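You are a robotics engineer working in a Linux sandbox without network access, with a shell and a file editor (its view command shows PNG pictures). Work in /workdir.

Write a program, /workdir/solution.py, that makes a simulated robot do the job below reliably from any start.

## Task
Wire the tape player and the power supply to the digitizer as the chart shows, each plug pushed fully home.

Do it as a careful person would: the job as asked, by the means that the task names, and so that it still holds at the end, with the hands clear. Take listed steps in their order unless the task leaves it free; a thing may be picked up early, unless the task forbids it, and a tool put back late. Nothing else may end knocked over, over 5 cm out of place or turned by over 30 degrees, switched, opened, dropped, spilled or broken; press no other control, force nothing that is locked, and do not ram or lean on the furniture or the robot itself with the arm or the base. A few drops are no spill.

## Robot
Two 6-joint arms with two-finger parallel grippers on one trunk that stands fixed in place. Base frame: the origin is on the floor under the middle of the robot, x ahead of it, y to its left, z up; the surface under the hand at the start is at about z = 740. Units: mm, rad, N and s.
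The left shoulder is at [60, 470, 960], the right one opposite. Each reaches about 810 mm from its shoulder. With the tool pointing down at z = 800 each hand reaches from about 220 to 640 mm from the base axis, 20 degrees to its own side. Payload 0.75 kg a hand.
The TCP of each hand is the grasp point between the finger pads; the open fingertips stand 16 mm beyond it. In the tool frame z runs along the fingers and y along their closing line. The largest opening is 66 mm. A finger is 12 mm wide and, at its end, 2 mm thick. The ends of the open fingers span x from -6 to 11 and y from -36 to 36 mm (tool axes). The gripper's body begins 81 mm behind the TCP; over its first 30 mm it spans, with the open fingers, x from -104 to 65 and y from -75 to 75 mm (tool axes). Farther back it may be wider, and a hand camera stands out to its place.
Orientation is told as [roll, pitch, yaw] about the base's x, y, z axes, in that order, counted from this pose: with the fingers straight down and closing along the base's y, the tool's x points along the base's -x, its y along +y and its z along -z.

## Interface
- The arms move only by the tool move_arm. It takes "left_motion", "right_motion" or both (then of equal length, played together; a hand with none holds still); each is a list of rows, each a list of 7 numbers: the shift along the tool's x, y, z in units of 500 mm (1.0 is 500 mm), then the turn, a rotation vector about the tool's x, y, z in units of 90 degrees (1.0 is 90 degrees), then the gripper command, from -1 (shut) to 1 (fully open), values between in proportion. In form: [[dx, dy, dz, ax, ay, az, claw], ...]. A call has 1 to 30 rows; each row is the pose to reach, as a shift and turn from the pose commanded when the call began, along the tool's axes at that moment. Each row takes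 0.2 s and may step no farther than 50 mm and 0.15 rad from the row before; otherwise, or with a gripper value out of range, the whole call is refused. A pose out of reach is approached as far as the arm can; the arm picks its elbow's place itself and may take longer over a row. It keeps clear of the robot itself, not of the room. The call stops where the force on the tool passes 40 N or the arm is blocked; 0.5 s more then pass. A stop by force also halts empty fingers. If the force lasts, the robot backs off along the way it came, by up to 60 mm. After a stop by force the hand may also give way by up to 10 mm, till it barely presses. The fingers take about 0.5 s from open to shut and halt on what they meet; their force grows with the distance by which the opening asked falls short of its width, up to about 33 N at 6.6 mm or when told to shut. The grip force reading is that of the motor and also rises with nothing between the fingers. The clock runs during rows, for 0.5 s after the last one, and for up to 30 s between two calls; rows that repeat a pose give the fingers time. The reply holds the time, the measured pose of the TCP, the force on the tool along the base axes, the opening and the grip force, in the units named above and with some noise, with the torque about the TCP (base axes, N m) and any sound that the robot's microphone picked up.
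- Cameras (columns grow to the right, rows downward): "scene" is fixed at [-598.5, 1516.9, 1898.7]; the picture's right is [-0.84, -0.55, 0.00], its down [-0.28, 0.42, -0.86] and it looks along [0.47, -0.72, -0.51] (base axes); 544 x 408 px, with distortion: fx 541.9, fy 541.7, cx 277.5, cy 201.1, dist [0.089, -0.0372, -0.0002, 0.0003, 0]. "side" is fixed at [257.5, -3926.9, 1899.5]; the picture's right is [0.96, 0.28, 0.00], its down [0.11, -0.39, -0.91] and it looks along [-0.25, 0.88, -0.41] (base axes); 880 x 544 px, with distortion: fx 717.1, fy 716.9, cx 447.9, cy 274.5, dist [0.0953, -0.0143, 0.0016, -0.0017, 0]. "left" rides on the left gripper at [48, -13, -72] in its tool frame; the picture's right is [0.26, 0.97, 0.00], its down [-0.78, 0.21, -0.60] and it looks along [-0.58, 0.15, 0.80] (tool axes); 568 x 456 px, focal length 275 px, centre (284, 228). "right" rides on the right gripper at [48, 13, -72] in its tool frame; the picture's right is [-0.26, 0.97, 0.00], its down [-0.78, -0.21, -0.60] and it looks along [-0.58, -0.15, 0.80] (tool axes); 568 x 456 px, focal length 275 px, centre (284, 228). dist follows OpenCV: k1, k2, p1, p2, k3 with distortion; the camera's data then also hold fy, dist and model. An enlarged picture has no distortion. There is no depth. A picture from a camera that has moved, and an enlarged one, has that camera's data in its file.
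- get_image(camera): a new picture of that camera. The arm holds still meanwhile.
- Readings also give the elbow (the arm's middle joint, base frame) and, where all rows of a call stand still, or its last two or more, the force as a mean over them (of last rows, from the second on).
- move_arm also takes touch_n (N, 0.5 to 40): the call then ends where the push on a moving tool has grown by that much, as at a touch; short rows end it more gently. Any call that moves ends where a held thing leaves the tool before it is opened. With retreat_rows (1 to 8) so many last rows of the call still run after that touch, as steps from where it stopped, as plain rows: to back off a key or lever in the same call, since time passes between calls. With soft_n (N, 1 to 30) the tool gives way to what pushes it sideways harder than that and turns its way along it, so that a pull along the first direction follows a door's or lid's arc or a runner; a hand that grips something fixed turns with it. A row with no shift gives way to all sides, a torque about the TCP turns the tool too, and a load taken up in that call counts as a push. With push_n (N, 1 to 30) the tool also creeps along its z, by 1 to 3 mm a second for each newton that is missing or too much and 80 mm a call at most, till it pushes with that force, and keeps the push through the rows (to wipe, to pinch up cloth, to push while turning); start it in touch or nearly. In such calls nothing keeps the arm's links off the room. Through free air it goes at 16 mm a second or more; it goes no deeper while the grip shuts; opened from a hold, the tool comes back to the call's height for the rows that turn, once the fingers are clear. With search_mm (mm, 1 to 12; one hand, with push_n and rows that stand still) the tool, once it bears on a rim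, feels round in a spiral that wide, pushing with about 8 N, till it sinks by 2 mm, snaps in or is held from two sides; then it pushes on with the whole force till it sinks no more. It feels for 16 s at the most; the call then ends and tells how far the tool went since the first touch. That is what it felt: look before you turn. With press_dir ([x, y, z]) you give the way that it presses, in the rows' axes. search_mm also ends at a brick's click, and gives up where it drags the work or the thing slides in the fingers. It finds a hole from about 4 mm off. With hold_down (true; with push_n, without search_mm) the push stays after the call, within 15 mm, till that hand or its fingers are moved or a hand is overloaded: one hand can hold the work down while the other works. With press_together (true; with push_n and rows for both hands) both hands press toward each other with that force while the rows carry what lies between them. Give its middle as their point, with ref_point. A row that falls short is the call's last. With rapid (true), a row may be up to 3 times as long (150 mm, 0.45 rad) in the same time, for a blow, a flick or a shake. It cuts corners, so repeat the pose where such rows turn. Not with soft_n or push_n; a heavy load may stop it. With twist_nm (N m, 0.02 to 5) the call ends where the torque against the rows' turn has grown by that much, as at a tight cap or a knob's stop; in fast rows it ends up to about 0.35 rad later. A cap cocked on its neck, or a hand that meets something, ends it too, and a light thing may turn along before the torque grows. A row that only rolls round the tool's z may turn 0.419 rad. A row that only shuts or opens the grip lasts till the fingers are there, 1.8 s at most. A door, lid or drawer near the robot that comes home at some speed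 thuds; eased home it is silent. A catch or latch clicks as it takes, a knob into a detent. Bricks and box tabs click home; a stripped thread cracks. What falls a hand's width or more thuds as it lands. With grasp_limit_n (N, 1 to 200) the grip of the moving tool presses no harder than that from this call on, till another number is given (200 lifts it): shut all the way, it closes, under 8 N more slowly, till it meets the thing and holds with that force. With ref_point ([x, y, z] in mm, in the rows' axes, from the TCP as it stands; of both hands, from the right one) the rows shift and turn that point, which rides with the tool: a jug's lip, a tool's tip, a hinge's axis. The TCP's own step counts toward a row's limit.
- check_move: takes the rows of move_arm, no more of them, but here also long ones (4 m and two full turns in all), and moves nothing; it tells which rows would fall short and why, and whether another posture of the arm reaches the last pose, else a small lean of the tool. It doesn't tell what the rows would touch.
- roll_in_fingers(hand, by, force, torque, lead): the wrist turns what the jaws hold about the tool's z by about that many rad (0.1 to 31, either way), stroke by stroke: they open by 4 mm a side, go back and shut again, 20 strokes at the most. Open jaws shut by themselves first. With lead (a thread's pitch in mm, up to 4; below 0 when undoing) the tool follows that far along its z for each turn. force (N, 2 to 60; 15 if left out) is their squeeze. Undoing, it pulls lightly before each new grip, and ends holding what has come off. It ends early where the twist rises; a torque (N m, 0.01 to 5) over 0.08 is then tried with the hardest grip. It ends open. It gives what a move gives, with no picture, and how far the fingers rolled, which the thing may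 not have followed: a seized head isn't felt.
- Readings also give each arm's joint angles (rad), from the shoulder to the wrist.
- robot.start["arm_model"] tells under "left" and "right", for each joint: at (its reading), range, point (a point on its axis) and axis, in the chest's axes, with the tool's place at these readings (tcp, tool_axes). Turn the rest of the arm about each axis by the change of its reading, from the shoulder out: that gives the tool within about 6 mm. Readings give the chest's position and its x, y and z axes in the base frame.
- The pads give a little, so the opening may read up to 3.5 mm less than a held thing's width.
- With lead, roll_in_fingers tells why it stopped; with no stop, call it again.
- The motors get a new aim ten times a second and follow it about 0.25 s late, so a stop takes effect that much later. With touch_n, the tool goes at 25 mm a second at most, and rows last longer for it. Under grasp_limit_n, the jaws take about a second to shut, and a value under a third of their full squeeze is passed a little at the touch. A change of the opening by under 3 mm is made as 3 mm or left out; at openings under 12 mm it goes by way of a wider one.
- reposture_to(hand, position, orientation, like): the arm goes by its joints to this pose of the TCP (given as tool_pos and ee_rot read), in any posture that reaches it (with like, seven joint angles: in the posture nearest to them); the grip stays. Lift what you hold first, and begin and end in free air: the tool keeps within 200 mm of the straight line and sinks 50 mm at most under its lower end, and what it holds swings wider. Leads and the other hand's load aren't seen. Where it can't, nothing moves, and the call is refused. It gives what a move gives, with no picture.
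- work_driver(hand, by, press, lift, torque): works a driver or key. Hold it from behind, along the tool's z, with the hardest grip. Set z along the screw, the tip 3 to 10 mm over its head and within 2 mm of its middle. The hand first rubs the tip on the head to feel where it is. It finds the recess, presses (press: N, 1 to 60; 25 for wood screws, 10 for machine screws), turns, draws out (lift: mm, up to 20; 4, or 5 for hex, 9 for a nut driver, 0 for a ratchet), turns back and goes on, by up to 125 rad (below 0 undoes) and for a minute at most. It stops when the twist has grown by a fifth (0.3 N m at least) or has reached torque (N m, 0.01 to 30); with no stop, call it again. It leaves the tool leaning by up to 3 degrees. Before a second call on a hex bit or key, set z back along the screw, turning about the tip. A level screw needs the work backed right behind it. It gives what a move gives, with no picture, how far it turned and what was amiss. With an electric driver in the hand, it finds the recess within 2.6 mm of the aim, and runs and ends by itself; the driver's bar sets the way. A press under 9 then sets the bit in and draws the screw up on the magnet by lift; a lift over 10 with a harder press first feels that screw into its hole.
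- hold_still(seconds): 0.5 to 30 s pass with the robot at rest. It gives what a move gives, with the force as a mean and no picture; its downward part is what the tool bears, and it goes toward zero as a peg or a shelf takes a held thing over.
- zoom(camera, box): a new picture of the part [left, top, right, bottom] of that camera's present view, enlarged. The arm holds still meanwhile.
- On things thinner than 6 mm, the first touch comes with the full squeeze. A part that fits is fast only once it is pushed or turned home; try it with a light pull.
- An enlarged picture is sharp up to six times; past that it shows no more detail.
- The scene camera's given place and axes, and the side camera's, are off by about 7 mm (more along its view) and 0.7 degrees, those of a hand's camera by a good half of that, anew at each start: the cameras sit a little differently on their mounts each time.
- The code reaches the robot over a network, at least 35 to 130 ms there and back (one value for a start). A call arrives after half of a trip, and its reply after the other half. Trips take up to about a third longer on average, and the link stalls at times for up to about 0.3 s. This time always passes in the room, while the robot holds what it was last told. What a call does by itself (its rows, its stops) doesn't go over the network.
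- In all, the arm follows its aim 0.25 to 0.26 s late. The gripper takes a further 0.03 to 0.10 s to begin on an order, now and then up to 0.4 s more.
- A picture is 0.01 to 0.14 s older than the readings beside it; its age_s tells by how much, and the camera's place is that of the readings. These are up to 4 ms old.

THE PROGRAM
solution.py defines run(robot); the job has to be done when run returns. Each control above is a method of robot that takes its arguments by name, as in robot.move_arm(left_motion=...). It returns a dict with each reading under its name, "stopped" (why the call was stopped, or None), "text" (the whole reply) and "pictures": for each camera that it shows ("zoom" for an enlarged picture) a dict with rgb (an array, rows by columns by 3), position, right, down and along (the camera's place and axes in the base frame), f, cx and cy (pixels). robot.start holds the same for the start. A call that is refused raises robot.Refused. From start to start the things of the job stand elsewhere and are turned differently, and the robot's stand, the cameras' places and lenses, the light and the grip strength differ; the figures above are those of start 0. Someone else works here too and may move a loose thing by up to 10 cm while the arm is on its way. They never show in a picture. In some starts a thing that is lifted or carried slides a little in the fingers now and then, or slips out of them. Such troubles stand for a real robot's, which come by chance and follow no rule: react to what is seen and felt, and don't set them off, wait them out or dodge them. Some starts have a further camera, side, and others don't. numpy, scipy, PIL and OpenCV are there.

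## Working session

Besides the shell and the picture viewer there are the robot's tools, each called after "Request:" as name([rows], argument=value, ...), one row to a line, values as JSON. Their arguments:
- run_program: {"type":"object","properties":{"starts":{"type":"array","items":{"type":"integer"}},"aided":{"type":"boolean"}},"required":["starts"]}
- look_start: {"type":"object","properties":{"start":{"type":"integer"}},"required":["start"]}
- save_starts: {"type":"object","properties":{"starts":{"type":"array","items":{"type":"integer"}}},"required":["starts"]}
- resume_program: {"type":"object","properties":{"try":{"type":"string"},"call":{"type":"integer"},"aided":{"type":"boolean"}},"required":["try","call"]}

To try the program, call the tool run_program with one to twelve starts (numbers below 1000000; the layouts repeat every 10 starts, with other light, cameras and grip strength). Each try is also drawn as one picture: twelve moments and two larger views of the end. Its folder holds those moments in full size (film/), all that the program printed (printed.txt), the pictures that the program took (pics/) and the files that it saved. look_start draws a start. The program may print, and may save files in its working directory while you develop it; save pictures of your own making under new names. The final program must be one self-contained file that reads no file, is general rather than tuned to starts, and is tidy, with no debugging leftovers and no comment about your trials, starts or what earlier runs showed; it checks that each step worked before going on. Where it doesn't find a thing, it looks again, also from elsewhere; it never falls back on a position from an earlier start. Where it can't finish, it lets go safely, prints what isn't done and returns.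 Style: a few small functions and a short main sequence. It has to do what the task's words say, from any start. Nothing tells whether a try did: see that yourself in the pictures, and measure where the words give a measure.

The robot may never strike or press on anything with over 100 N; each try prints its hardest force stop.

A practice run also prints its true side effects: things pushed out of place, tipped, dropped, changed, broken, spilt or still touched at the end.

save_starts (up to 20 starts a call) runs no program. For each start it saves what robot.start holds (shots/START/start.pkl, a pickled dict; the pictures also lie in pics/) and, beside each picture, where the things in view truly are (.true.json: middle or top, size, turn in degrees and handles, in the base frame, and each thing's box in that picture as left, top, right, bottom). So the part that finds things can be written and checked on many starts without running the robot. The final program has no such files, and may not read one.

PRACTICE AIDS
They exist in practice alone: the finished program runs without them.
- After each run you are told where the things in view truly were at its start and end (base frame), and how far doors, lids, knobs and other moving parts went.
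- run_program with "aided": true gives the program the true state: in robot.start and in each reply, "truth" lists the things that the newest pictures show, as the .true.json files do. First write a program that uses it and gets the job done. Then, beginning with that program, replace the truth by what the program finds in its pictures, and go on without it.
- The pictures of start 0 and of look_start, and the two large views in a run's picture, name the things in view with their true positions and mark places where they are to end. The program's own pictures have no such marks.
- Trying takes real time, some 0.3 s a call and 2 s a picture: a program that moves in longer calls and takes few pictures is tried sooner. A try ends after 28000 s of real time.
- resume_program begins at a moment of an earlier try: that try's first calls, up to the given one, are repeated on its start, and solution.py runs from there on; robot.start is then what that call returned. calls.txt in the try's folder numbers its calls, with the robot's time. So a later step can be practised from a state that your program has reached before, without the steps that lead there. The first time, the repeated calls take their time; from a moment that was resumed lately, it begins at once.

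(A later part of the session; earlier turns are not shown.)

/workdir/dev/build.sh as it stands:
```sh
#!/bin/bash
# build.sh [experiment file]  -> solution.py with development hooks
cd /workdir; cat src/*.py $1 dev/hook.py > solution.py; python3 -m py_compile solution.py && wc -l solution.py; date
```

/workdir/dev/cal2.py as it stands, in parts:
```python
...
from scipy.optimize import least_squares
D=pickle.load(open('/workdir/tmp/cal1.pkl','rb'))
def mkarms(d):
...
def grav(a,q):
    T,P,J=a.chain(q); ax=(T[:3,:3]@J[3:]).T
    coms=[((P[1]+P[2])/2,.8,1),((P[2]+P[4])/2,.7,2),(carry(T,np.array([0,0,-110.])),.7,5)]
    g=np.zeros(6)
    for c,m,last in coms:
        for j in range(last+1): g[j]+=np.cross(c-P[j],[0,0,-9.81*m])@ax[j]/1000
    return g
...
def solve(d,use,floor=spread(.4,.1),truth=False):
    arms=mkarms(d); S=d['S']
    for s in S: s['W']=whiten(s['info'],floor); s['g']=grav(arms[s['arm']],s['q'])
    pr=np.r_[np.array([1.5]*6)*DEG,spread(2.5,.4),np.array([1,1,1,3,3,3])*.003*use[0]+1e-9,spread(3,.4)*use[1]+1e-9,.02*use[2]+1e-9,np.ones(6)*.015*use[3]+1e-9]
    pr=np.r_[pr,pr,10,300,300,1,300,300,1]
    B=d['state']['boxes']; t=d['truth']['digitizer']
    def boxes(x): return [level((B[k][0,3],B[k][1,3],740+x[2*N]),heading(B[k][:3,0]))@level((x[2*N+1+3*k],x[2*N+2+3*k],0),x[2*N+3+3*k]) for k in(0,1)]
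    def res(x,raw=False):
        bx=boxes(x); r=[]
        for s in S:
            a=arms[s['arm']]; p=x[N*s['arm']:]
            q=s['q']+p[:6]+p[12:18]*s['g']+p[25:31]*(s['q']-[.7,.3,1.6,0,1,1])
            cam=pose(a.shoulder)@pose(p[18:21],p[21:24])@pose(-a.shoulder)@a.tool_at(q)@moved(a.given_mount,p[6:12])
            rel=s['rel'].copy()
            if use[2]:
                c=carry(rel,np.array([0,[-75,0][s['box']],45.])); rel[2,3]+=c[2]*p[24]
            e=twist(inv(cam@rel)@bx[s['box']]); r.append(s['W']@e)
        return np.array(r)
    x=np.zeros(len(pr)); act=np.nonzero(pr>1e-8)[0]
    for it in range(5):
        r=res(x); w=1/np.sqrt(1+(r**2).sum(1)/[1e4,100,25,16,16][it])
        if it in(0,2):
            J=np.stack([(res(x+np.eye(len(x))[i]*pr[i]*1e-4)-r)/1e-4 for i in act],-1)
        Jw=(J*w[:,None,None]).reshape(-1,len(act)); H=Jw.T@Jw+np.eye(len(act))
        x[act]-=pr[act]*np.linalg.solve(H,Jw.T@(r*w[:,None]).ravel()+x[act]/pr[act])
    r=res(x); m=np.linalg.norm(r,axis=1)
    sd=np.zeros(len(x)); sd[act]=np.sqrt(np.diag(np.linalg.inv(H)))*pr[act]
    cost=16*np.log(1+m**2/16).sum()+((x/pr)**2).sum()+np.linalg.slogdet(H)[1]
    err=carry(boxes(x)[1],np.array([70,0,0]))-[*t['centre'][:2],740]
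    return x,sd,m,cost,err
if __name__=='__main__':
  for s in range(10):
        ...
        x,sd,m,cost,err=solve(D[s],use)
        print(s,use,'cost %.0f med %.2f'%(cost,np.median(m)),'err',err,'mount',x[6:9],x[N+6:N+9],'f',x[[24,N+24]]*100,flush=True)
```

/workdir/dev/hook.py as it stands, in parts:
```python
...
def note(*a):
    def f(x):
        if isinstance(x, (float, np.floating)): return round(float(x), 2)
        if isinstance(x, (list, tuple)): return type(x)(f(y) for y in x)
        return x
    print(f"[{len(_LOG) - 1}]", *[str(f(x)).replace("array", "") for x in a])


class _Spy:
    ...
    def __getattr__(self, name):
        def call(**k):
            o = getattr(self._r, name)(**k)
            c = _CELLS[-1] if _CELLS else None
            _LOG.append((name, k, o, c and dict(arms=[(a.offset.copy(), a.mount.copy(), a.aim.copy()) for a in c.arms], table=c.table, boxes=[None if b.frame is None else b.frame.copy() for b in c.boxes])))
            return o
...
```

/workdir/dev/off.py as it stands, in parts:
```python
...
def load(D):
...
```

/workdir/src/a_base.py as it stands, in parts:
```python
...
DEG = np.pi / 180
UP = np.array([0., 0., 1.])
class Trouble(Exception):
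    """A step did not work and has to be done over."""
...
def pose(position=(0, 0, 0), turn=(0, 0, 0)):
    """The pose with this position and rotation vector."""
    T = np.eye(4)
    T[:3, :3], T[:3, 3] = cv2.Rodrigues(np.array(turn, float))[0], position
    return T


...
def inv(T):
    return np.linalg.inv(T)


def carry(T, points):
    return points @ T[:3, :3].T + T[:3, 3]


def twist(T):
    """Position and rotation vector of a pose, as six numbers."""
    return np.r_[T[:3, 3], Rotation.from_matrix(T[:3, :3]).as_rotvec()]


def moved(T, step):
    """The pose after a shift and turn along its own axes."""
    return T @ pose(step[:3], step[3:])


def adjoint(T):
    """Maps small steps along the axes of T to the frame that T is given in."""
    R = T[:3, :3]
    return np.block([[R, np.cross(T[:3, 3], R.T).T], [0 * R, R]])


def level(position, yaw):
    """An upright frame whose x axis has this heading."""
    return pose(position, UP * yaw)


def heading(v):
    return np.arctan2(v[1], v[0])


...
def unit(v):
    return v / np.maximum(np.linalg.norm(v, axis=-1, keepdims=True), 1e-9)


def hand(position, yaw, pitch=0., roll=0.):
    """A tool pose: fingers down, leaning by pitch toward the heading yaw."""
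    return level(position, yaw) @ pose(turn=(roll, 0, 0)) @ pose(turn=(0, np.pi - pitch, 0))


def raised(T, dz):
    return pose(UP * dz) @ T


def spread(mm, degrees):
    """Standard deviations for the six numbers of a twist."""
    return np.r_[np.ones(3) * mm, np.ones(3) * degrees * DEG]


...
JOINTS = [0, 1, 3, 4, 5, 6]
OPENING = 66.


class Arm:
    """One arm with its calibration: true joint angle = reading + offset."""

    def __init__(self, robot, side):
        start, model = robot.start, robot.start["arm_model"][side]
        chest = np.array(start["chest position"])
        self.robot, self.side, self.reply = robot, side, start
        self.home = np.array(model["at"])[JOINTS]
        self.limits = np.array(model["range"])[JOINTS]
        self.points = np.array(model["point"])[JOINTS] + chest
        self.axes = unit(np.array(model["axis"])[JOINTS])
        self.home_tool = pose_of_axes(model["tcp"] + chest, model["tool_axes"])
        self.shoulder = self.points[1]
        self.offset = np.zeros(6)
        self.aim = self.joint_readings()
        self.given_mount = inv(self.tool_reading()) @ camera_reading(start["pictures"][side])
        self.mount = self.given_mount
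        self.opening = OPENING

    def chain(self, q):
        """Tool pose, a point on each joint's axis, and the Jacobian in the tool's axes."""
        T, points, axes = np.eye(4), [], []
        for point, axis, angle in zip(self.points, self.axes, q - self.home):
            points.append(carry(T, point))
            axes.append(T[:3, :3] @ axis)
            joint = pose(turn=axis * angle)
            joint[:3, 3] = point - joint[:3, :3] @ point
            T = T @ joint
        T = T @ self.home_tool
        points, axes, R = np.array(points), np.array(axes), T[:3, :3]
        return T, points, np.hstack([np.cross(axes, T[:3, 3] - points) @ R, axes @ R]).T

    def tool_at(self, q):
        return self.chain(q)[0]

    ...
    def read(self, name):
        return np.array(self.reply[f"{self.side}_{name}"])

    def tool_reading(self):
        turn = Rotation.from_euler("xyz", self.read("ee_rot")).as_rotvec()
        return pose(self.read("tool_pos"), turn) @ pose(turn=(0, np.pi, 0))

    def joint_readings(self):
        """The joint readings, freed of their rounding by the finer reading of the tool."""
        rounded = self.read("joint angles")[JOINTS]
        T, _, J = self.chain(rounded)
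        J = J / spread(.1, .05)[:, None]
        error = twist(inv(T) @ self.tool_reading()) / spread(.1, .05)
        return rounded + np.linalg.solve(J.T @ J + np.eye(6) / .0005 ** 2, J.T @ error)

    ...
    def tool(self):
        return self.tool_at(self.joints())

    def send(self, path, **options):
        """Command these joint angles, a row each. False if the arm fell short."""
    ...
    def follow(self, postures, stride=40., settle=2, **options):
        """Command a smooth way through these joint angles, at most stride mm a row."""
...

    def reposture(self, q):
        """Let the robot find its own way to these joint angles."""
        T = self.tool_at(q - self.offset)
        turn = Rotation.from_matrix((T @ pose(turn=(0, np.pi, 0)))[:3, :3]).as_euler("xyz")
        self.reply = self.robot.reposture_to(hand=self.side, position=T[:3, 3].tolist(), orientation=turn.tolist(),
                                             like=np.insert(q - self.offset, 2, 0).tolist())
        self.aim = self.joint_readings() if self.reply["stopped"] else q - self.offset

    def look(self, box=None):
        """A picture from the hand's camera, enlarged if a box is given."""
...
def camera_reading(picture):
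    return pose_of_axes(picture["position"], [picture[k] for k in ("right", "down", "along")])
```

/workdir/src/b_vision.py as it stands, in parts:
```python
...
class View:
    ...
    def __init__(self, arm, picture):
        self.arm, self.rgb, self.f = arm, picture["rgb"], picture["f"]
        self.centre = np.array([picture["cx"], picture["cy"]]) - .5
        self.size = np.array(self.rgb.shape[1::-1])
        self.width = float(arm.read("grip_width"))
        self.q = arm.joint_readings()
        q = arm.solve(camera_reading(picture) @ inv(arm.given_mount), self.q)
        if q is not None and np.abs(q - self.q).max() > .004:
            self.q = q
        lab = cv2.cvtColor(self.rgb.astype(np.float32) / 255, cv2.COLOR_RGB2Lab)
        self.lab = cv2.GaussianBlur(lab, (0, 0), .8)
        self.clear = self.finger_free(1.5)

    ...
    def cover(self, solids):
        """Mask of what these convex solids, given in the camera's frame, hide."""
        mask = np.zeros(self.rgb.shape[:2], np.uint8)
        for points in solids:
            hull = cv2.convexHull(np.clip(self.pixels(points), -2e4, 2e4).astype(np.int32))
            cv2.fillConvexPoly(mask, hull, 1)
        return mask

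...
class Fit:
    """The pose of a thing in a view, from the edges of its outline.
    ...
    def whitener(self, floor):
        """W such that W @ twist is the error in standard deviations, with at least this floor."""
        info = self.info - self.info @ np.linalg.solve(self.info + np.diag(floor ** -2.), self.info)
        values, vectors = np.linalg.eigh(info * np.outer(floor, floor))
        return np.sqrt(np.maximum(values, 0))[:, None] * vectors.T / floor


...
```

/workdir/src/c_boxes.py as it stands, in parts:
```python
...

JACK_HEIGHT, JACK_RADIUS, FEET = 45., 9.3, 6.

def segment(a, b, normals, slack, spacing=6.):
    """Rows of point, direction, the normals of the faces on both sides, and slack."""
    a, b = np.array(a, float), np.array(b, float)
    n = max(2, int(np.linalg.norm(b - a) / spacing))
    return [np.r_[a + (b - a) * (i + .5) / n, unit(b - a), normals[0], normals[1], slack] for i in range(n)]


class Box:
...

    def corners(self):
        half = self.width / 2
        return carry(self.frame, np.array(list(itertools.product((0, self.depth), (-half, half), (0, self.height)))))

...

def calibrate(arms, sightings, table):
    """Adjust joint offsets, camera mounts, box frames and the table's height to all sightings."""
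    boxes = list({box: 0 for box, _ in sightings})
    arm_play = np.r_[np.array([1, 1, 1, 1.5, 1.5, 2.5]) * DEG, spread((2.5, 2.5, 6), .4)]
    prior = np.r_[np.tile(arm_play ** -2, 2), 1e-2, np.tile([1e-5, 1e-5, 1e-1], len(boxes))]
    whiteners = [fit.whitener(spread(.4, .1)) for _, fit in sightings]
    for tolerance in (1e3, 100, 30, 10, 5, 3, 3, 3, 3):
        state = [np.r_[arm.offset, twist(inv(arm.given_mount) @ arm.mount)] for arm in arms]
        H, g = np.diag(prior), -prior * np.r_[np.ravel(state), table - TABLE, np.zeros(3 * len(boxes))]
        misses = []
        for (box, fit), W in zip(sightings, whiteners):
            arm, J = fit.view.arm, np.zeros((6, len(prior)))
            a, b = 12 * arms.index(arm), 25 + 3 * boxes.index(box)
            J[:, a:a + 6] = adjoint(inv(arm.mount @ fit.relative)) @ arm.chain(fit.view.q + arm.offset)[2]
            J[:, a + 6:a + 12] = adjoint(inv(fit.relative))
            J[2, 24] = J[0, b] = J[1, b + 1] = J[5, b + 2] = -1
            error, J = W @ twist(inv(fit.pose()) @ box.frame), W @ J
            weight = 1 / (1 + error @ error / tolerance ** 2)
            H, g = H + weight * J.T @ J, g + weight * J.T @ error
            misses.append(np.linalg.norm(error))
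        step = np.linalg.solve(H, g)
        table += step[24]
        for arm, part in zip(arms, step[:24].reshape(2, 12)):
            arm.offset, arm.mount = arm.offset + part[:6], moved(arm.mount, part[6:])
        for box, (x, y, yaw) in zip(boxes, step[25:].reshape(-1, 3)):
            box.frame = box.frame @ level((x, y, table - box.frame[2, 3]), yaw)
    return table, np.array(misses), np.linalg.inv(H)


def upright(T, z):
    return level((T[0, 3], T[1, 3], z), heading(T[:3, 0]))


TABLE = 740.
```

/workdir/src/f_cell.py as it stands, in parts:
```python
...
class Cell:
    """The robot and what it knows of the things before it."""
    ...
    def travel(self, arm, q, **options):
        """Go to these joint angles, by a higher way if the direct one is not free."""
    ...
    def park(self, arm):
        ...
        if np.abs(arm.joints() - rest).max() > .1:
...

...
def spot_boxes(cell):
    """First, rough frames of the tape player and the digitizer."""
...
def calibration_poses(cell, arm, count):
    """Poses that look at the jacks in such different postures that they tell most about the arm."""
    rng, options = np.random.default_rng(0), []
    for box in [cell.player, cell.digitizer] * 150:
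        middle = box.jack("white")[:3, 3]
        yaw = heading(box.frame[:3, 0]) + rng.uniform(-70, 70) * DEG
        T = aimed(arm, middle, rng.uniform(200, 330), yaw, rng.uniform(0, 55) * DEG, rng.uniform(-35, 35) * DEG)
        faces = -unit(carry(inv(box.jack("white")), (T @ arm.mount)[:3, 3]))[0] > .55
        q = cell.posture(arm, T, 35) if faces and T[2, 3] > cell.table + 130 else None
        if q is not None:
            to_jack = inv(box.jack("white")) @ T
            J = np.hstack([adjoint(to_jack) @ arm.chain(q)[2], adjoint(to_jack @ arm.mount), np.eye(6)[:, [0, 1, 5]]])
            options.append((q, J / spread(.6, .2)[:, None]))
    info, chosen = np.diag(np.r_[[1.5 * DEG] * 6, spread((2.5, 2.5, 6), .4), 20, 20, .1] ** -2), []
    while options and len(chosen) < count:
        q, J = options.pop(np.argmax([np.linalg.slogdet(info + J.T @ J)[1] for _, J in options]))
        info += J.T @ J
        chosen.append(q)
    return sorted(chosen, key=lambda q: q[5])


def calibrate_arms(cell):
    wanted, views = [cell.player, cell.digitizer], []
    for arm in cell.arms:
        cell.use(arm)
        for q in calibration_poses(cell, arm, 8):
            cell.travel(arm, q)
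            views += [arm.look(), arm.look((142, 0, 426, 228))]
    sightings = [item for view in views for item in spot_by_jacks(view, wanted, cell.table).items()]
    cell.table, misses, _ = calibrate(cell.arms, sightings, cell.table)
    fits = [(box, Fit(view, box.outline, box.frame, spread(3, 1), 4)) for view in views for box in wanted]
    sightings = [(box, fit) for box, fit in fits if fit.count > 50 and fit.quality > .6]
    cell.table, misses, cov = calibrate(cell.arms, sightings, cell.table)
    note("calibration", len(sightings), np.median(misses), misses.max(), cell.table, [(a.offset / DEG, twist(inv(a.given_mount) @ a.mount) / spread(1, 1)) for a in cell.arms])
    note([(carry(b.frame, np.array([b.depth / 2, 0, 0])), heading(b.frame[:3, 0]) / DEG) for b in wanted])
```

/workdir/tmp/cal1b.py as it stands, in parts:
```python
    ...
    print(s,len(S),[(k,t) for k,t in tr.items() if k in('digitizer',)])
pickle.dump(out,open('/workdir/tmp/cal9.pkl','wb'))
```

View /workdir/tmp/m0.png

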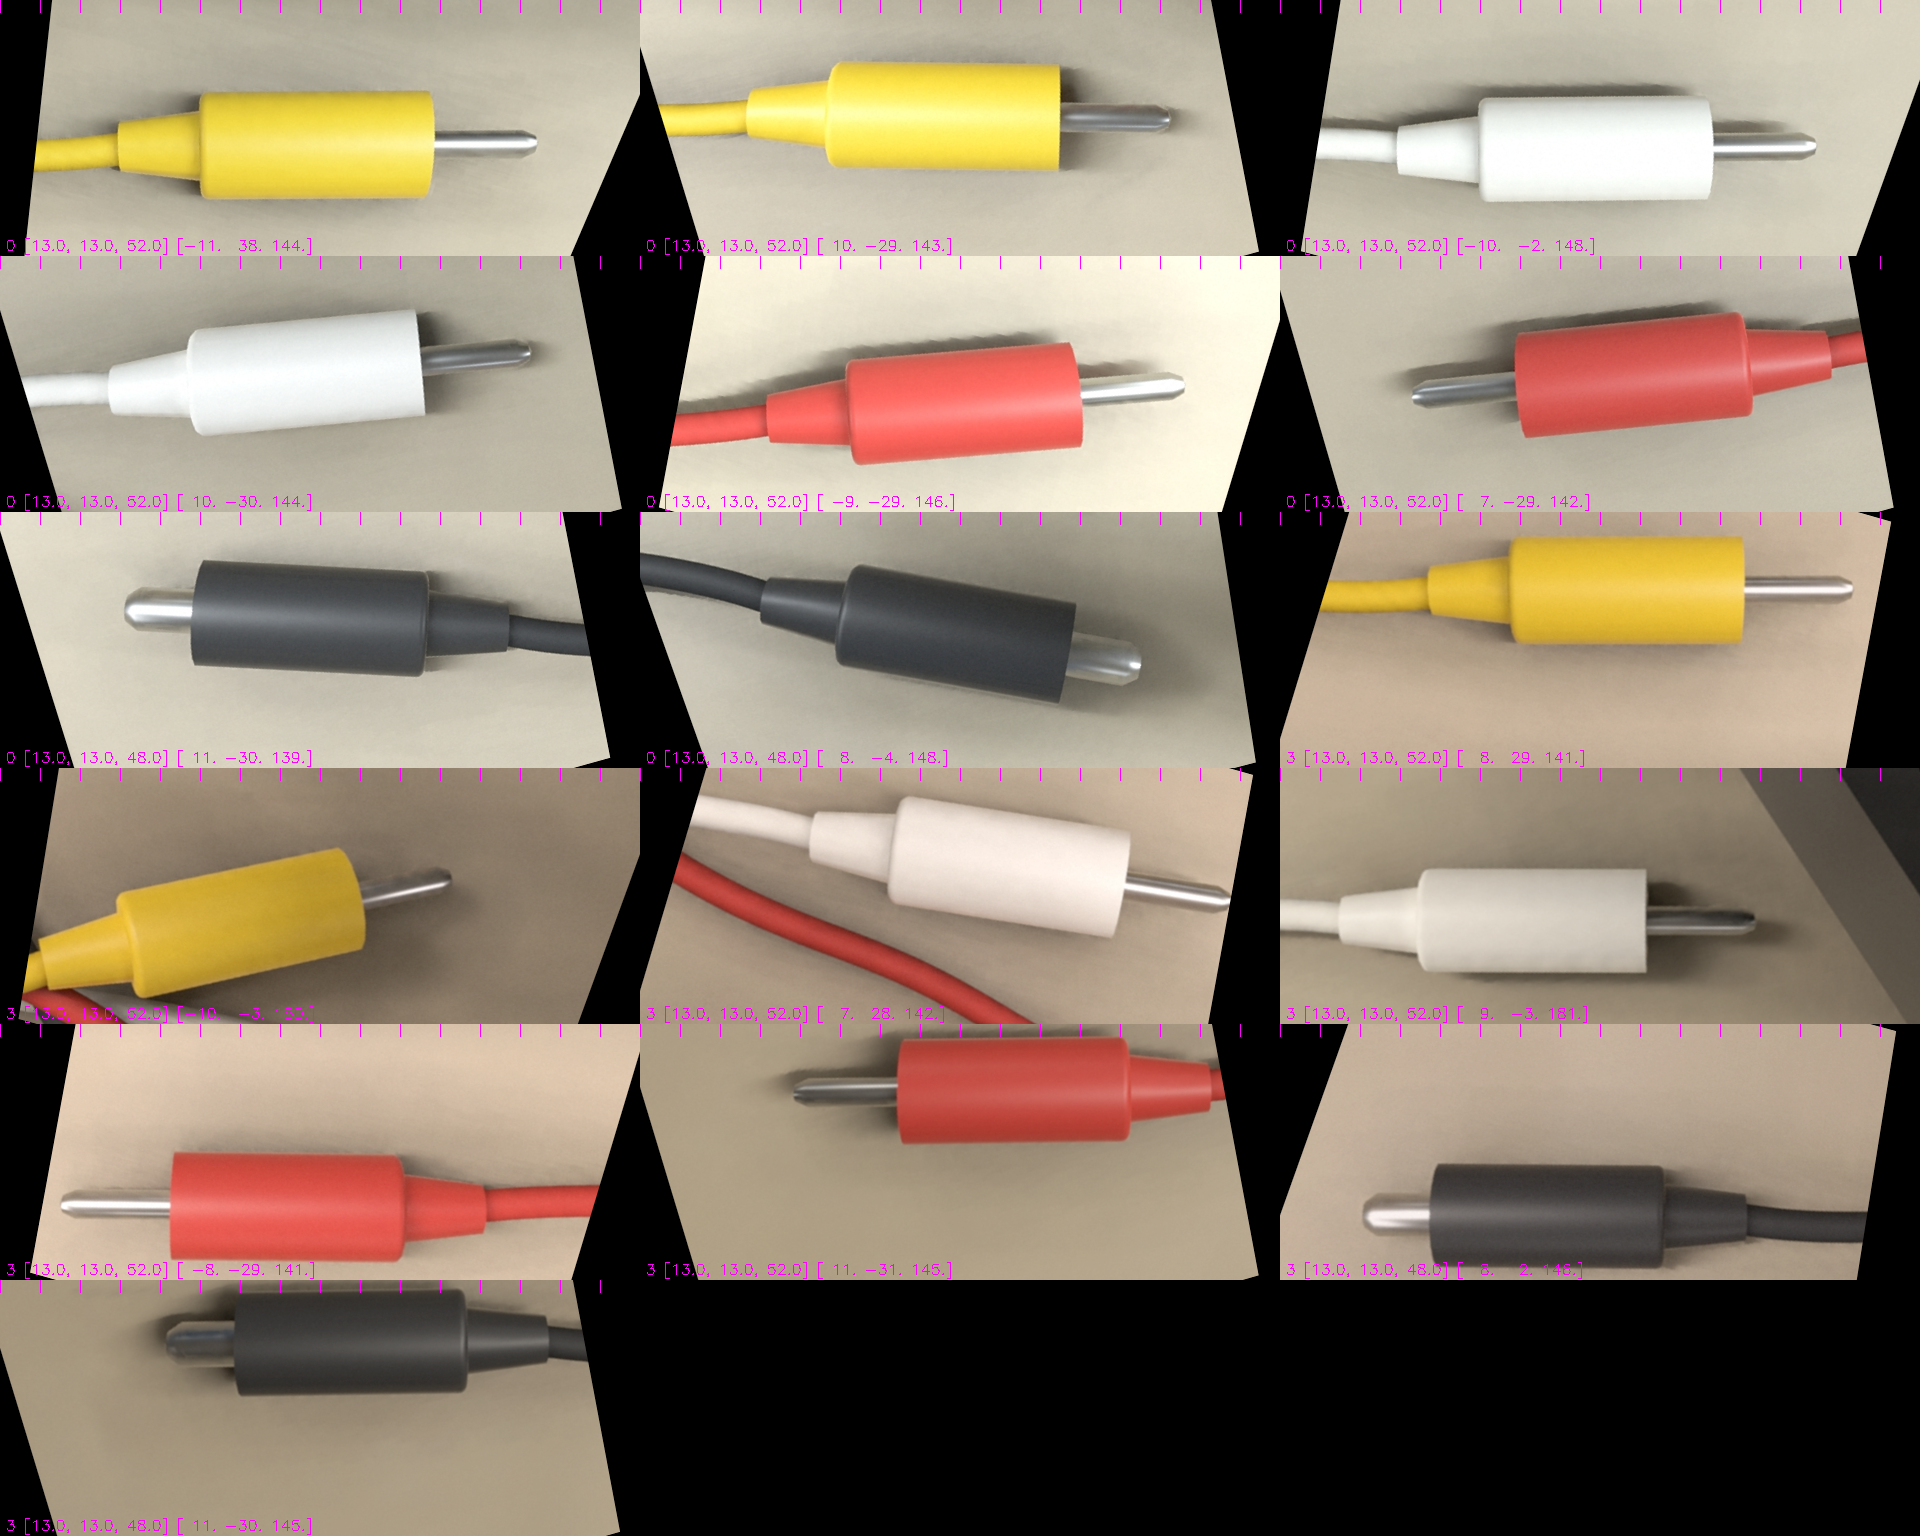

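```bash
cd /workdir && cat > dev/band.py <<'E'
exec(open('/workdir/dev/cal2.py').read().split("def whiten")[0])
R=[]
for s,D_ in enumerate(sys.argv[1:]):
    log=pickle.load(open(D_+'/log.pkl','rb')); rob=types.SimpleNamespace(start=log[0][2])
    arms=[Arm(rob,x) for x in ('left','right')]
    for i,(n,k,o,st) in enumerate(log[1:-1]):
        if n!='move_arm' or i<5: continue
        ai=int('right_motion' in k); a=arms[ai]; a.reply=o
        if o['stopped'] or 'reach' in o['text']: continue
        rows=np.array(k[a.side+'_motion']); q0=st['arms'][ai][2]; T0=a.tool_at(q0)
        if len(rows)<7 or np.abs(rows[-1]-rows[-2]).max()>1e-9: continue
        q=a.joint_readings(); q1=log[i+2][3]['arms'][ai][2]
        qb=a.solve(moved(T0,rows[-6][:6]*np.r_[[500]*3,[np.pi/2]*3]),q1)
        if np.abs(q1-qb).max()<.06: continue
        P=a.chain(q)[1]; r=np.linalg.norm((P[[2,4]]-P[1])[:,:2],axis=1)
        R.append(np.r_[s,ai,0,q1-q,q1-qb,q1-q0,grav(a,q),q,r])
R=np.array(R); print(len(R))
for j in range(6):
    e,d,d1,g=R[:,3+j]*1e3,R[:,9+j],R[:,15+j],R[:,21+j]
    ok=(np.abs(d)>[.01,.04,.015,.01,.01,.01][j]); sg=np.sign(d)
    if j==1: g=R[:,34]/100
    if j in(0,5): g=0*g
    X=np.c_[np.ones(len(e)),sg,g,sg*np.abs(g)]; A=X[ok]; c=np.linalg.lstsq(A,e[ok],rcond=None)[0]
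    print('joint',j,ok.sum(),'const,sign,g,sign|g|',c,'res',(e[ok]-A@c).std().round(2),'g range',g.min().round(2),g.max().round(2))
    if j==1:
        for s in (1,-1): print(np.array(sorted(zip(g[ok&(sg==s)],e[ok&(sg==s)]))).T.round(1))
E
python3 dev/band.py runs/009_start0 runs/009_start3
cat > tmp/cal3.py <<'E'
exec(open('/workdir/dev/cal2.py').read().replace('cal1.pkl','cal9.pkl').replace("spread(2.5,.4)","spread((2.5,2.5,6),.4)").replace("spread(3,.4)*use[1]","spread(3*use[1][0],.4*use[1][1])").split("if __name__")[0])
for s in (0,3):
    for use in [(0,(0,0),0,0),(0,(1,0),0,0),(0,(0,1),0,0),(0,(1,1),0,0),(1,(1,1),0,0),(1,(1,1),1,0),(1,(1,1),0,1)]:
        x,sd,m,cost,err=solve(D[s],use)
        print(s,use,'cost %.0f med %.2f'%(cost,np.median(m)),'err',err,'mount',x[6:9],x[N+6:N+9],'base',x[18:24]/spread(1,1),x[N+18:N+24]/spread(1,1),flush=True)
    print(x[12:18]*1e3,x[N+12:N+18]*1e3,x[25:31]*1e3,x[N+25:N+31]*1e3)
E
python3 tmp/cal3.py
```

```text
49
joint 0 34 const,sign,g,sign|g| [-0.8   2.56  0.    0.  ] res 1.52 g range -0.0 -0.0
joint 1 35 const,sign,g,sign|g| [ 8.12  6.97 -6.92  2.79] res 2.07 g range 2.05 5.94
[[  3.4   3.7   4.    4.1   4.2   4.2   4.4   4.4   4.4   4.7   5.3   5.4   5.5   5.7   5.7   5.8   5.8   5.9   5.9]
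 [ -1.1   0.   -2.6   0.9  -0.6  -4.7  -2.6  -4.2  -1.1  -5.1  -6.1  -7.2  -6.4  -8.   -8.1 -10.5  -6.3 -11.4 -11. ]]
[[  2.1   2.1   2.1   2.1   2.1   2.1   2.1   2.1   2.1   2.1   2.1   3.5   4.1   4.4   5.2   5.3]
 [-17.7 -23.2 -16.9 -18.6 -20.8 -18.8 -15.8 -16.9 -20.6 -17.1 -23.2 -36.1 -34.3 -41.3 -48.  -53. ]]
joint 2 45 const,sign,g,sign|g| [-7.83 15.33  0.32 -2.76] res 2.62 g range 1.83 3.44
joint 3 40 const,sign,g,sign|g| [  0.23   1.61 -11.38   2.66] res 2.46 g range -0.36 0.46
joint 4 44 const,sign,g,sign|g| [ 0.16  3.05 -6.76 -0.74] res 2.86 g range -0.37 0.37
joint 5 46 const,sign,g,sign|g| [-0.93  2.26  0.    0.  ] res 3.75 g range 0.0 0.0
0 (0, (0, 0), 0, 0) cost 686 med 2.86 err [-0.46  1.29  0.75] mount [-0.23 -0.81  0.95] [ 2.89 -0.42 -1.31] base [0. 0. 0. 0. 0. 0.] [0. 0. 0. 0. 0. 0.]
0 (0, (1, 0), 0, 0) cost 688 med 2.82 err [-0.37  1.35  0.53] mount [-0.16 -0.48  0.62] [ 2.69 -0.81 -1.03] base [ 0.14 -0.22 -1.01  0.    0.    0.  ] [-0.14  0.22  0.96  0.    0.    0.  ]
0 (0, (0, 1), 0, 0) cost 686 med 2.76 err [-0.51  1.49  0.34] mount [-0.17 -1.11  1.23] [ 2.84 -0.56 -0.77] base [0.   0.   0.   0.19 0.11 0.  ] [ 0.    0.    0.   -0.25 -0.01  0.04]
0 (0, (1, 1), 0, 0) cost 688 med 2.70 err [-0.38  1.45  0.2 ] mount [-0.08 -0.75  0.9 ] [ 2.6  -0.94 -0.55] base [ 0.14 -0.37 -0.9   0.18  0.09  0.  ] [-0.14  0.37  0.88 -0.32  0.03  0.04]
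0 (1, (1, 1), 0, 0) cost 704 med 2.67 err [-0.78  1.46  0.53] mount [-0.09 -0.61  0.84] [ 2.61 -1.1  -0.39] base [ 0.14 -0.46 -1.03  0.22  0.09  0.  ] [-0.14  0.46  0.99 -0.2  -0.03  0.04]
0 (1, (1, 1), 1, 0) cost 705 med 2.63 err [-0.77  1.59  0.32] mount [ 0.   -0.78  2.16] [ 2.56 -1.16 -1.18] base [ 0.14 -0.56 -0.84  0.26  0.11  0.  ] [-0.14  0.56  0.81 -0.19 -0.04  0.04]
0 (1, (1, 1), 0, 1) cost 739 med 2.69 err [-0.92  1.45  0.48] mount [-0.15 -1.02  1.54] [ 2.59 -1.29  0.02] base [ 0.16 -0.8  -0.93  0.07 -0.01  0.01] [-0.16  0.8   0.89 -0.09 -0.01  0.04]
[ 0.    0.52 -1.57  2.56  2.96  0.  ] [ 0.   -1.14  0.53  5.6  -2.95 -0.01] [ 4.5   2.05  2.08 -0.46  1.23  0.82] [ 0.7   6.51 -0.12 -0.68 -1.06 -0.46]
3 (0, (0, 0), 0, 0) cost 1018 med 4.82 err [ 9.13 -0.05 -0.15] mount [-1.84  0.25  0.75] [-0.91  2.34  8.46] base [0. 0. 0. 0. 0. 0.] [0. 0. 0. 0. 0. 0.]
3 (0, (1, 0), 0, 0) cost 996 med 4.24 err [ 8.18  0.3  -1.94] mount [-2.32 -0.25  1.28] [-0.02  1.68  8.36] base [-0.06  2.65 -1.12  0.    0.    0.  ] [ 0.06 -2.65  1.29  0.    0.    0.  ]
3 (0, (0, 1), 0, 0) cost 875 med 3.54 err [ 8.05 -0.55  0.  ] mount [-2.09 -0.52  0.62] [-0.93  0.98  7.67] base [ 0.    0.    0.   -0.14  0.47  0.02] [ 0.    0.    0.    0.13  0.61 -0.04]
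3 (0, (1, 1), 0, 0) cost 873 med 3.46 err [ 7.59 -0.64 -0.81] mount [-2.34 -0.98  1.15] [-0.58  1.03  7.52] base [-0.07  1.37  0.18 -0.13  0.46  0.01] [ 0.07 -1.37 -0.11  0.09  0.58 -0.03]
3 (1, (1, 1), 0, 0) cost 889 med 3.51 err [ 7.99 -1.09 -0.39] mount [-2.39 -0.89  1.07] [-0.61  1.02  7.75] base [-0.08  0.99  0.67 -0.13  0.49  0.02] [ 0.08 -0.99 -0.64  0.07  0.62 -0.04]
3 (1, (1, 1), 1, 0) cost 859 med 3.32 err [ 8.25 -1.92  0.16] mount [-2.18 -1.32  4.18] [-0.44  1.37 10.77] base [-0.1   0.63  1.98 -0.07  0.53  0.01] [ 0.1  -0.63 -1.99  0.15  0.61 -0.04]
3 (1, (1, 1), 0, 1) cost 878 med 3.20 err [ 8.08 -0.92  1.04] mount [-2.29 -1.23  1.94] [-0.26  0.84  8.1 ] base [-0.14  1.04  1.49 -0.18  0.53  0.02] [ 0.14 -1.04 -1.59  0.27  0.17 -0.06]
[ 0.    1.21  0.29 -0.37  2.21  0.  ] [ 0.    3.4   3.99 -5.66  6.52  0.  ] [ 3.28  2.34  7.92 -1.04  9.55 -0.68] [12.69  1.47 12.55 -4.53 12.38 -1.58]
```

```bash
cd /workdir && python3 - <<'E'
s=open('src/a_base.py').read()
s=s.replace('''    """One arm with its calibration: true joint angle = reading + offset."""''','''    """One arm with its calibration: the tilt of its stand, joint offsets and the camera's mount."""''')
s=s.replace('''        self.offset = np.zeros(6)
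''','''        self.stand, self.offset, self.sag = np.eye(4), np.zeros(6), np.zeros(6)
''')
s=s.replace("T, points, axes = np.eye(4), [], []","T, points, axes = self.stand, [], []")
s=s.replace('''return pose(self.read("tool_pos"), turn) @''','''return self.stand @ pose(self.read("tool_pos"), turn) @''')
s=s.replace("        T = self.tool_at(q - self.offset)\n        turn","        T = inv(self.stand) @ self.tool_at(q - self.offset)\n        turn")
s=s.replace('''    def reposture(self, q):''','''    def friction(self, q):
        """Middle and half width of the band by which the command can lead the joints at rest."""
        joints = self.chain(q)[1]
        reach = np.linalg.norm((joints[4] - joints[1])[:2])
        return (self.sag + np.array([0, 8 - .069 * reach, -6, 0, 0, 0]) / 1000,
                np.array([2.3, 7 + .028 * reach, 4.5, 2, 2.7, 2.2]) / 1000)

    def move(self, postures, force=(0, 0, 0), **options):
        """Go through these joint angles, leading by what friction and a force on the tool take."""
        before, path = self.joints(), []
        for a, b in zip([before, *postures], postures):
            way = np.where(np.abs(b - a) > STILL, np.sign(b - a), 0)
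            middle, band = self.friction(b)
            path += [a + middle + way * band, b + middle + way * band]
        T, _, J = self.chain(b)
        path[-1] = path[-1] + (force @ T[:3, :3]) @ J[:3] / STIFFNESS
        arrived = self.follow(path, **options)
        if arrived and not np.any(force):
            self.sag = self.sag + .4 * np.abs(way) * np.clip(b - self.joints(), -.008, .008)
        return arrived

    def settle(self, target, point, tolerance, tries=6):
        """Bring the tool to a pose, till this point of it is off by less than the tolerance."""
        q = self.solve(target, self.joints())
        if q is None:
            raise Trouble(f"the {self.side} arm can't reach")
        for _ in range(tries):
            error = carry(self.tool(), point) - carry(target, point)
            if np.linalg.norm(error / tolerance) < 1:
                return True
            self.move([q], stride=10)
        return np.linalg.norm((carry(self.tool(), point) - carry(target, point)) / tolerance) < 1

    def reposture(self, q):''')
s=s.replace("OPENING = 66.\n","OPENING = 66.\nSTILL = np.array([.5, .5, .7, 1.2, 1.2, 2.5]) / 1000\nSTIFFNESS = np.array([150, 265, 310, 53, 190, 50]) * 1000\n")
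open('src/a_base.py','w').write(s)
s=open('src/b_vision.py').read()
s=s.replace("arm.solve(camera_reading(picture)","arm.solve(arm.stand @ camera_reading(picture)")
open('src/b_vision.py','w').write(s)
s=open('src/c_boxes.py').read()
a=s.index('def calibrate('); b=s.index('def upright')
s=s[:a]+'''def calibrate(arms, sightings, table):
    """Adjust the arms' calibration, the boxes' frames and the table's height to all sightings."""
    boxes, pivot = list({box: 0 for box, _ in sightings}), pose((400, 0, TABLE))
    play = np.r_[np.tile(ARM_PLAY, 2), 10, .5 * DEG, .5 * DEG, np.tile([300, 300, 3], len(boxes))]
    whiteners = [fit.whitener(spread(.4, .1)) for _, fit in sightings]
    for tolerance in (1e3, 100, 30, 10, 5, 4, 4, 4, 4):
        state = [np.r_[arm.offset, twist(inv(arm.given_mount) @ arm.mount)] for arm in arms]
        state = np.r_[np.ravel(state), table - TABLE, twist(arms[0].stand)[3:5], np.zeros(3 * len(boxes))]
        H, g, misses = np.diag(play ** -2), -state / play ** 2, []
        for (box, fit), W in zip(sightings, whiteners):
            arm, J = fit.view.arm, np.zeros((6, len(play)))
            a, b = 12 * arms.index(arm), 27 + 3 * boxes.index(box)
            J[:, a:a + 6] = adjoint(inv(arm.mount @ fit.relative)) @ arm.chain(fit.view.q + arm.offset)[2]
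            J[:, a + 6:a + 12] = adjoint(inv(fit.relative))
            J[:, 25:27] = adjoint(inv(fit.pose()) @ pivot)[:, 3:5]
            J[2, 24] = J[0, b] = J[1, b + 1] = J[5, b + 2] = -1
            error, J = W @ twist(inv(fit.pose()) @ box.frame), W @ J
            weight = 1 / (1 + error @ error / tolerance ** 2)
            H, g = H + weight * J.T @ J, g + weight * J.T @ error
            misses.append(np.linalg.norm(error))
        step = np.linalg.solve(H, g)
        table += step[24]
        for arm, part in zip(arms, step[:24].reshape(2, 12)):
            arm.offset, arm.mount = arm.offset + part[:6], moved(arm.mount, part[6:])
            arm.stand = pivot @ pose(turn=(*step[25:27], 0)) @ inv(pivot) @ arm.stand
        for box, (x, y, yaw) in zip(boxes, step[27:].reshape(-1, 3)):
            box.frame = box.frame @ level((x, y, table - box.frame[2, 3]), yaw)
    return table, np.array(misses)


'''+s[b:]
s=s.replace("\n\nTABLE = 740.\n","").replace("JACK_HEIGHT, JACK_RADIUS, FEET = 45., 9.3, 6.","TABLE, JACK_HEIGHT, JACK_RADIUS, FEET = 740., 45., 9.3, 6.")
s=s.replace('''    def corners(self):''','''    def fit_jack(self, view, colour, guess, play, reach, clear=None):
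        """The fit of the whole box, told as the pose of one jack."""
        origin = np.array([0, self.jacks[colour], JACK_HEIGHT])

        def outline(eye):
            points, tangents, slack = self.outline(eye + origin)
            return points - origin, tangents, slack
        return Fit(view, outline, guess, play, reach, clear)

    def corners(self):''')
open('src/c_boxes.py','w').write(s)
s=open('src/a_base.py').read()
s=s.replace("OPENING = 66.\n","OPENING = 66.\nARM_PLAY = np.r_[np.array([1, 1, 1, 1.5, 1.5, 2.5]) * DEG, spread((2.5, 2.5, 6), .4)]\n")
open('src/a_base.py','w').write(s)
s=open('src/f_cell.py').read()
s=s.replace("np.r_[[1.5 * DEG] * 6, spread((2.5, 2.5, 6), .4), 20","np.r_[ARM_PLAY, 20").replace("misses, _ = calibrate","misses = calibrate").replace("misses, cov = calibrate","misses = calibrate")
s=s.replace('''    note([(carry(b.frame, np.array([b.depth / 2, 0, 0])), heading(b.frame[:3, 0]) / DEG) for b in wanted])\n''','')
s=s.replace("cell.table, [(a.offset","cell.table, twist(cell.arms[0].stand)[3:5] / DEG, [(a.offset")
open('src/f_cell.py','w').write(s)
s=open('dev/hook.py').read().replace("table=c.table,","table=c.table, stand=c.arms[0].stand.copy(),")
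open('dev/hook.py','w').write(s)
E
cat > src/d_plugs.py <<'E'


# ---------------------------------------------------------------- the plugs

PLUG_RADIUS = 6.5
PLUG_BODY = [(0, PLUG_RADIUS), (-27, PLUG_RADIUS), (-28, 5.5), (-28, 4.3), (-38, 3.1), (-38, 2), (-46, 2)]
PHONO_PIN, BARREL_PIN = [(14, 0), (14, .6), (12, 1.6), (0, 1.6)], [(10, 0), (10, 1.3), (8.3, 2.75), (0, 2.75)]


class Plug:
    """A plug. Its frame lies in the middle of its body's front, with x along the pin."""

    def __init__(self, colour, frame):
        self.colour, self.frame = colour, frame
        self.profile = np.array((BARREL_PIN if colour == "black" else PHONO_PIN) + PLUG_BODY, float)
        self.pin = self.profile[0, 0]

    def outline(self, eye):
        """The silhouette: lines along the cones of the profile, and arcs of its rims."""
        rows, turns = [], np.linspace(0, 2 * np.pi, 36, endpoint=False)
        outward = np.c_[0 * turns, np.cos(turns), np.sin(turns)]
        sides = unit(np.diff(self.profile[:-2], axis=0))[:, ::-1] * (1, -1)
        for (x, r), (x1, r1), normal in zip(self.profile, self.profile[1:], sides):
            cosine = (r * normal[1] + (x - eye[0]) * normal[0]) / max(normal[1] * np.hypot(*eye[1:]), 1e-6)
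            for sign in (-1, 1) if abs(cosine) < 1 and x - x1 > 1.5 else ():
                turn = heading(eye[1:]) + sign * np.arccos(cosine)
                a, b = ((u, v * np.cos(turn), v * np.sin(turn)) for u, v in ((x, r), (x1, r1)))
                rows += [np.r_[row[:6], .25 if x > 0 else .1] for row in segment(a, b, (UP, UP), 0, 1.2)]
        for (x, r), before, after in zip(self.profile[1:], sides, sides[1:]):
            points = r * outward + (x, 0, 0)
            facing = [((eye - points) * (n[1] * outward + (n[0], 0, 0))).sum(axis=1) > 0 for n in (before, after)]
            rim = np.c_[points, np.cross((1, 0, 0), outward), np.full(len(turns), .25 if x > 0 else .1)]
            if before[0] * after[1] > before[1] * after[0]:
                rows += list(rim[facing[0] != facing[1]][::int(PLUG_RADIUS / r)])
        rows = np.array(rows)
        ray = rows[:, None, :3] + unit(eye - rows[:, :3])[:, None] * np.arange(1, 30, 1.5)[:, None]
        radius = np.interp(-ray[..., 0], -self.profile[:, 0], self.profile[:, 1], 0, 0)
        rows = rows[(np.hypot(ray[..., 1], ray[..., 2]) > radius - .15).all(axis=1)]
        return rows[:, :3], rows[:, 3:6], rows[:, 6]

    def hull(self):
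        turns = np.arange(12) * np.pi / 6
        return np.array([(x, r * np.cos(a), r * np.sin(a)) for x, r in self.profile for a in turns])
E
cat > dev/x4.py <<'E'
PAD = np.array([3.5, 0, 10])
def zoom_on(arm, points, margin=12):
    p = (lambda c: 275.4 * c[:, :2] / c[:, 2:] + (284, 228))(carry(inv(arm.tool() @ arm.mount), points))
    lo, hi = np.maximum(p.min(0) - margin, 0), np.minimum(p.max(0) + margin, (568, 456))
    return arm.look((*lo, *hi))
def grip_pose(F, pitch):
    z = 16 * np.cos(pitch) + 8.3 * np.sin(pitch) + 1 - PLUG_RADIUS
    x = -17 + 3.2 / np.cos(pitch) - z * np.tan(pitch)
    return F @ hand((x, 0, z), 0, pitch)
def show(tag, T): note(tag, np.round(twist(T) / spread(1, 1), 2).tolist())
def straight(arm, target, n=3, **k):
    T, q, qs = arm.tool(), arm.joints(), []
    d = twist(inv(T) @ target)
    for t in np.arange(1, n + 1) / n:
        q = arm.solve(moved(T, d * t), q); qs.append(q)
    return arm.move(qs, **k)
def pick(cell, arm, plug, pitch):
    arm.opening = 40
    cell.travel(cell.use(arm), arm.solve(raised(grip_pose(plug.frame, pitch), 45)))
    best = None
    v = zoom_on(arm, carry(plug.frame, plug.hull()), 30)
    for dx, dy in itertools.product((-6, 0, 6), repeat=2):
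        f = Fit(v, plug.outline, plug.frame @ pose((dx, dy, 0)), spread((5, 5, .7), (1, 2, 6)), v.f / 30)
        if best is None or f.count > best.count: best = f
    show(f"hover {best.count} {best.quality:.2f}", inv(plug.frame) @ best.pose())
    plug.frame = upright(best.pose(), cell.table + PLUG_RADIUS)
    G = grip_pose(plug.frame, pitch); arm.opening = 26
    straight(arm, raised(G, 5), stride=10)
    arm.settle(G, PAD, 1.)
    show("at grip", inv(G) @ arm.tool())
    v = zoom_on(arm, carry(plug.frame, plug.hull()))
    f = Fit(v, plug.outline, plug.frame, spread((2, 2, 2), (1, 4, 4)), v.f / 60); show(f"down {f.count} {f.quality:.2f}", inv(plug.frame) @ f.pose())
    arm.opening = 0; arm.send([arm.aim + arm.offset] * 5)
    held0 = held = inv(arm.tool()) @ plug.frame
    for i in range(2):
        held, _ = in_hand(arm, plug, held); show(f"held {arm.read('grip_width')}", inv(held0) @ held)
        if i == 0: straight(arm, raised(G, 60), stride=15)
    return held
def in_hand(arm, plug, held):
    v = zoom_on(arm, carry(arm.tool() @ held, plug.hull()))
    f = Fit(v, plug.outline, v.tool() @ held, spread((2, 1, 2), (1, 4, 2)), v.f / 60, np.ones_like(v.clear))
    _FITS.append((len(_LOG) - 1, f.relative, f.points, f.good))
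    return arm.mount @ f.relative, f
_FITS = []
def see_jack(arm, box, colour, jack, plug, held, play):
    v = arm.look((100, 0, 468, 295))
    clear = v.clear * (1 - cv2.dilate(v.cover([carry(inv(arm.mount) @ held, plug.hull())]), np.ones((5, 5))))
    f = box.fit_jack(v, colour, jack, play, 8, clear)
    _FITS.append((len(_LOG) - 1, f.relative, f.points, f.good))
    return f.pose(), f
def run(robot):
    cell = Cell(robot)
    for arm in cell.arms: cell.park(arm)
    spot_boxes(cell)
    calibrate_arms(cell)
    try: trial(cell, robot)
    finally: _pickle.dump(_FITS, open("fits.pkl", "wb"))
def trial(cell, robot):
    arm, box, colour = cell.arms[1], cell.digitizer, "yellow"
    plug = Plug(colour, level((383, -69, cell.table + PLUG_RADIUS), -98 * DEG) @ pose((12, 0, 0)))
    held = pick(cell, arm, plug, 22 * DEG)
    jack = box.jack(colour)
    def at(x, y=0, z=0): return jack @ pose((x - plug.pin, y, z)) @ inv(held)
    straight(arm, at(-25, 22, 35), n=5, stride=25)
    new, f = see_jack(arm, box, colour, jack, plug, held, spread(2, .5)); show(f"jack {f.count}", inv(jack) @ new); jack = new
    tip = lambda: carry(held, np.array([plug.pin, 0, 0]))
    def state(tag):
        nonlocal held, jack
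        h, f = in_hand(arm, plug, held); dh = twist(inv(held) @ h) / spread(1, 1); held = h
        new, g = see_jack(arm, box, colour, jack, plug, held, spread((3, .7, .3), (.1, .1, .5))); dj = twist(inv(jack) @ new) / spread(1, 1); jack = new
        note(tag, "tip", carry(inv(jack) @ arm.tool(), tip()), "ang", twist(inv(jack) @ arm.tool() @ held)[4:] / DEG, "dh", dh[[0, 1, 2, 4, 5]], "dj", dj[[0, 1, 2, 5]], "F", arm.read("force") @ jack[:3, :3], arm.reply.get("sound", ""))
    straight(arm, at(-10), stride=10); state("near")
    for dy, dz in ((2.5, 0), (0, 2), (0, 0)):
        ok = arm.settle(at(-2, dy, dz), tip(), np.array([1.5, .5, .5]), 8); state(f"set {dy} {dz} {ok}")
        for F in (0, 4):
            straight(arm, at(4, dy, dz), n=1, stride=4, force=jack[:3, 0] * (F + .01)); state(f"poke {F}")
        if carry(inv(jack) @ arm.tool(), tip())[0] > 2: break
        straight(arm, at(-4, dy, dz), n=1, stride=4)
    for F in (0, 4, 8, 12, 16, 20):
        straight(arm, at(plug.pin), n=1, stride=4, force=jack[:3, 0] * (F + .01)); state(f"push {F}")
    print(arm.reply["text"][-300:])
    straight(arm, arm.tool(), n=1); state("relax")
    arm.opening = 26; arm.send([arm.aim + arm.offset] * 5); state("open")
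    straight(arm, raised(arm.tool(), 50), stride=15); arm.look()
E
dev/build.sh dev/x4.py
```

```text
823 solution.py
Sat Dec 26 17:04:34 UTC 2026
```

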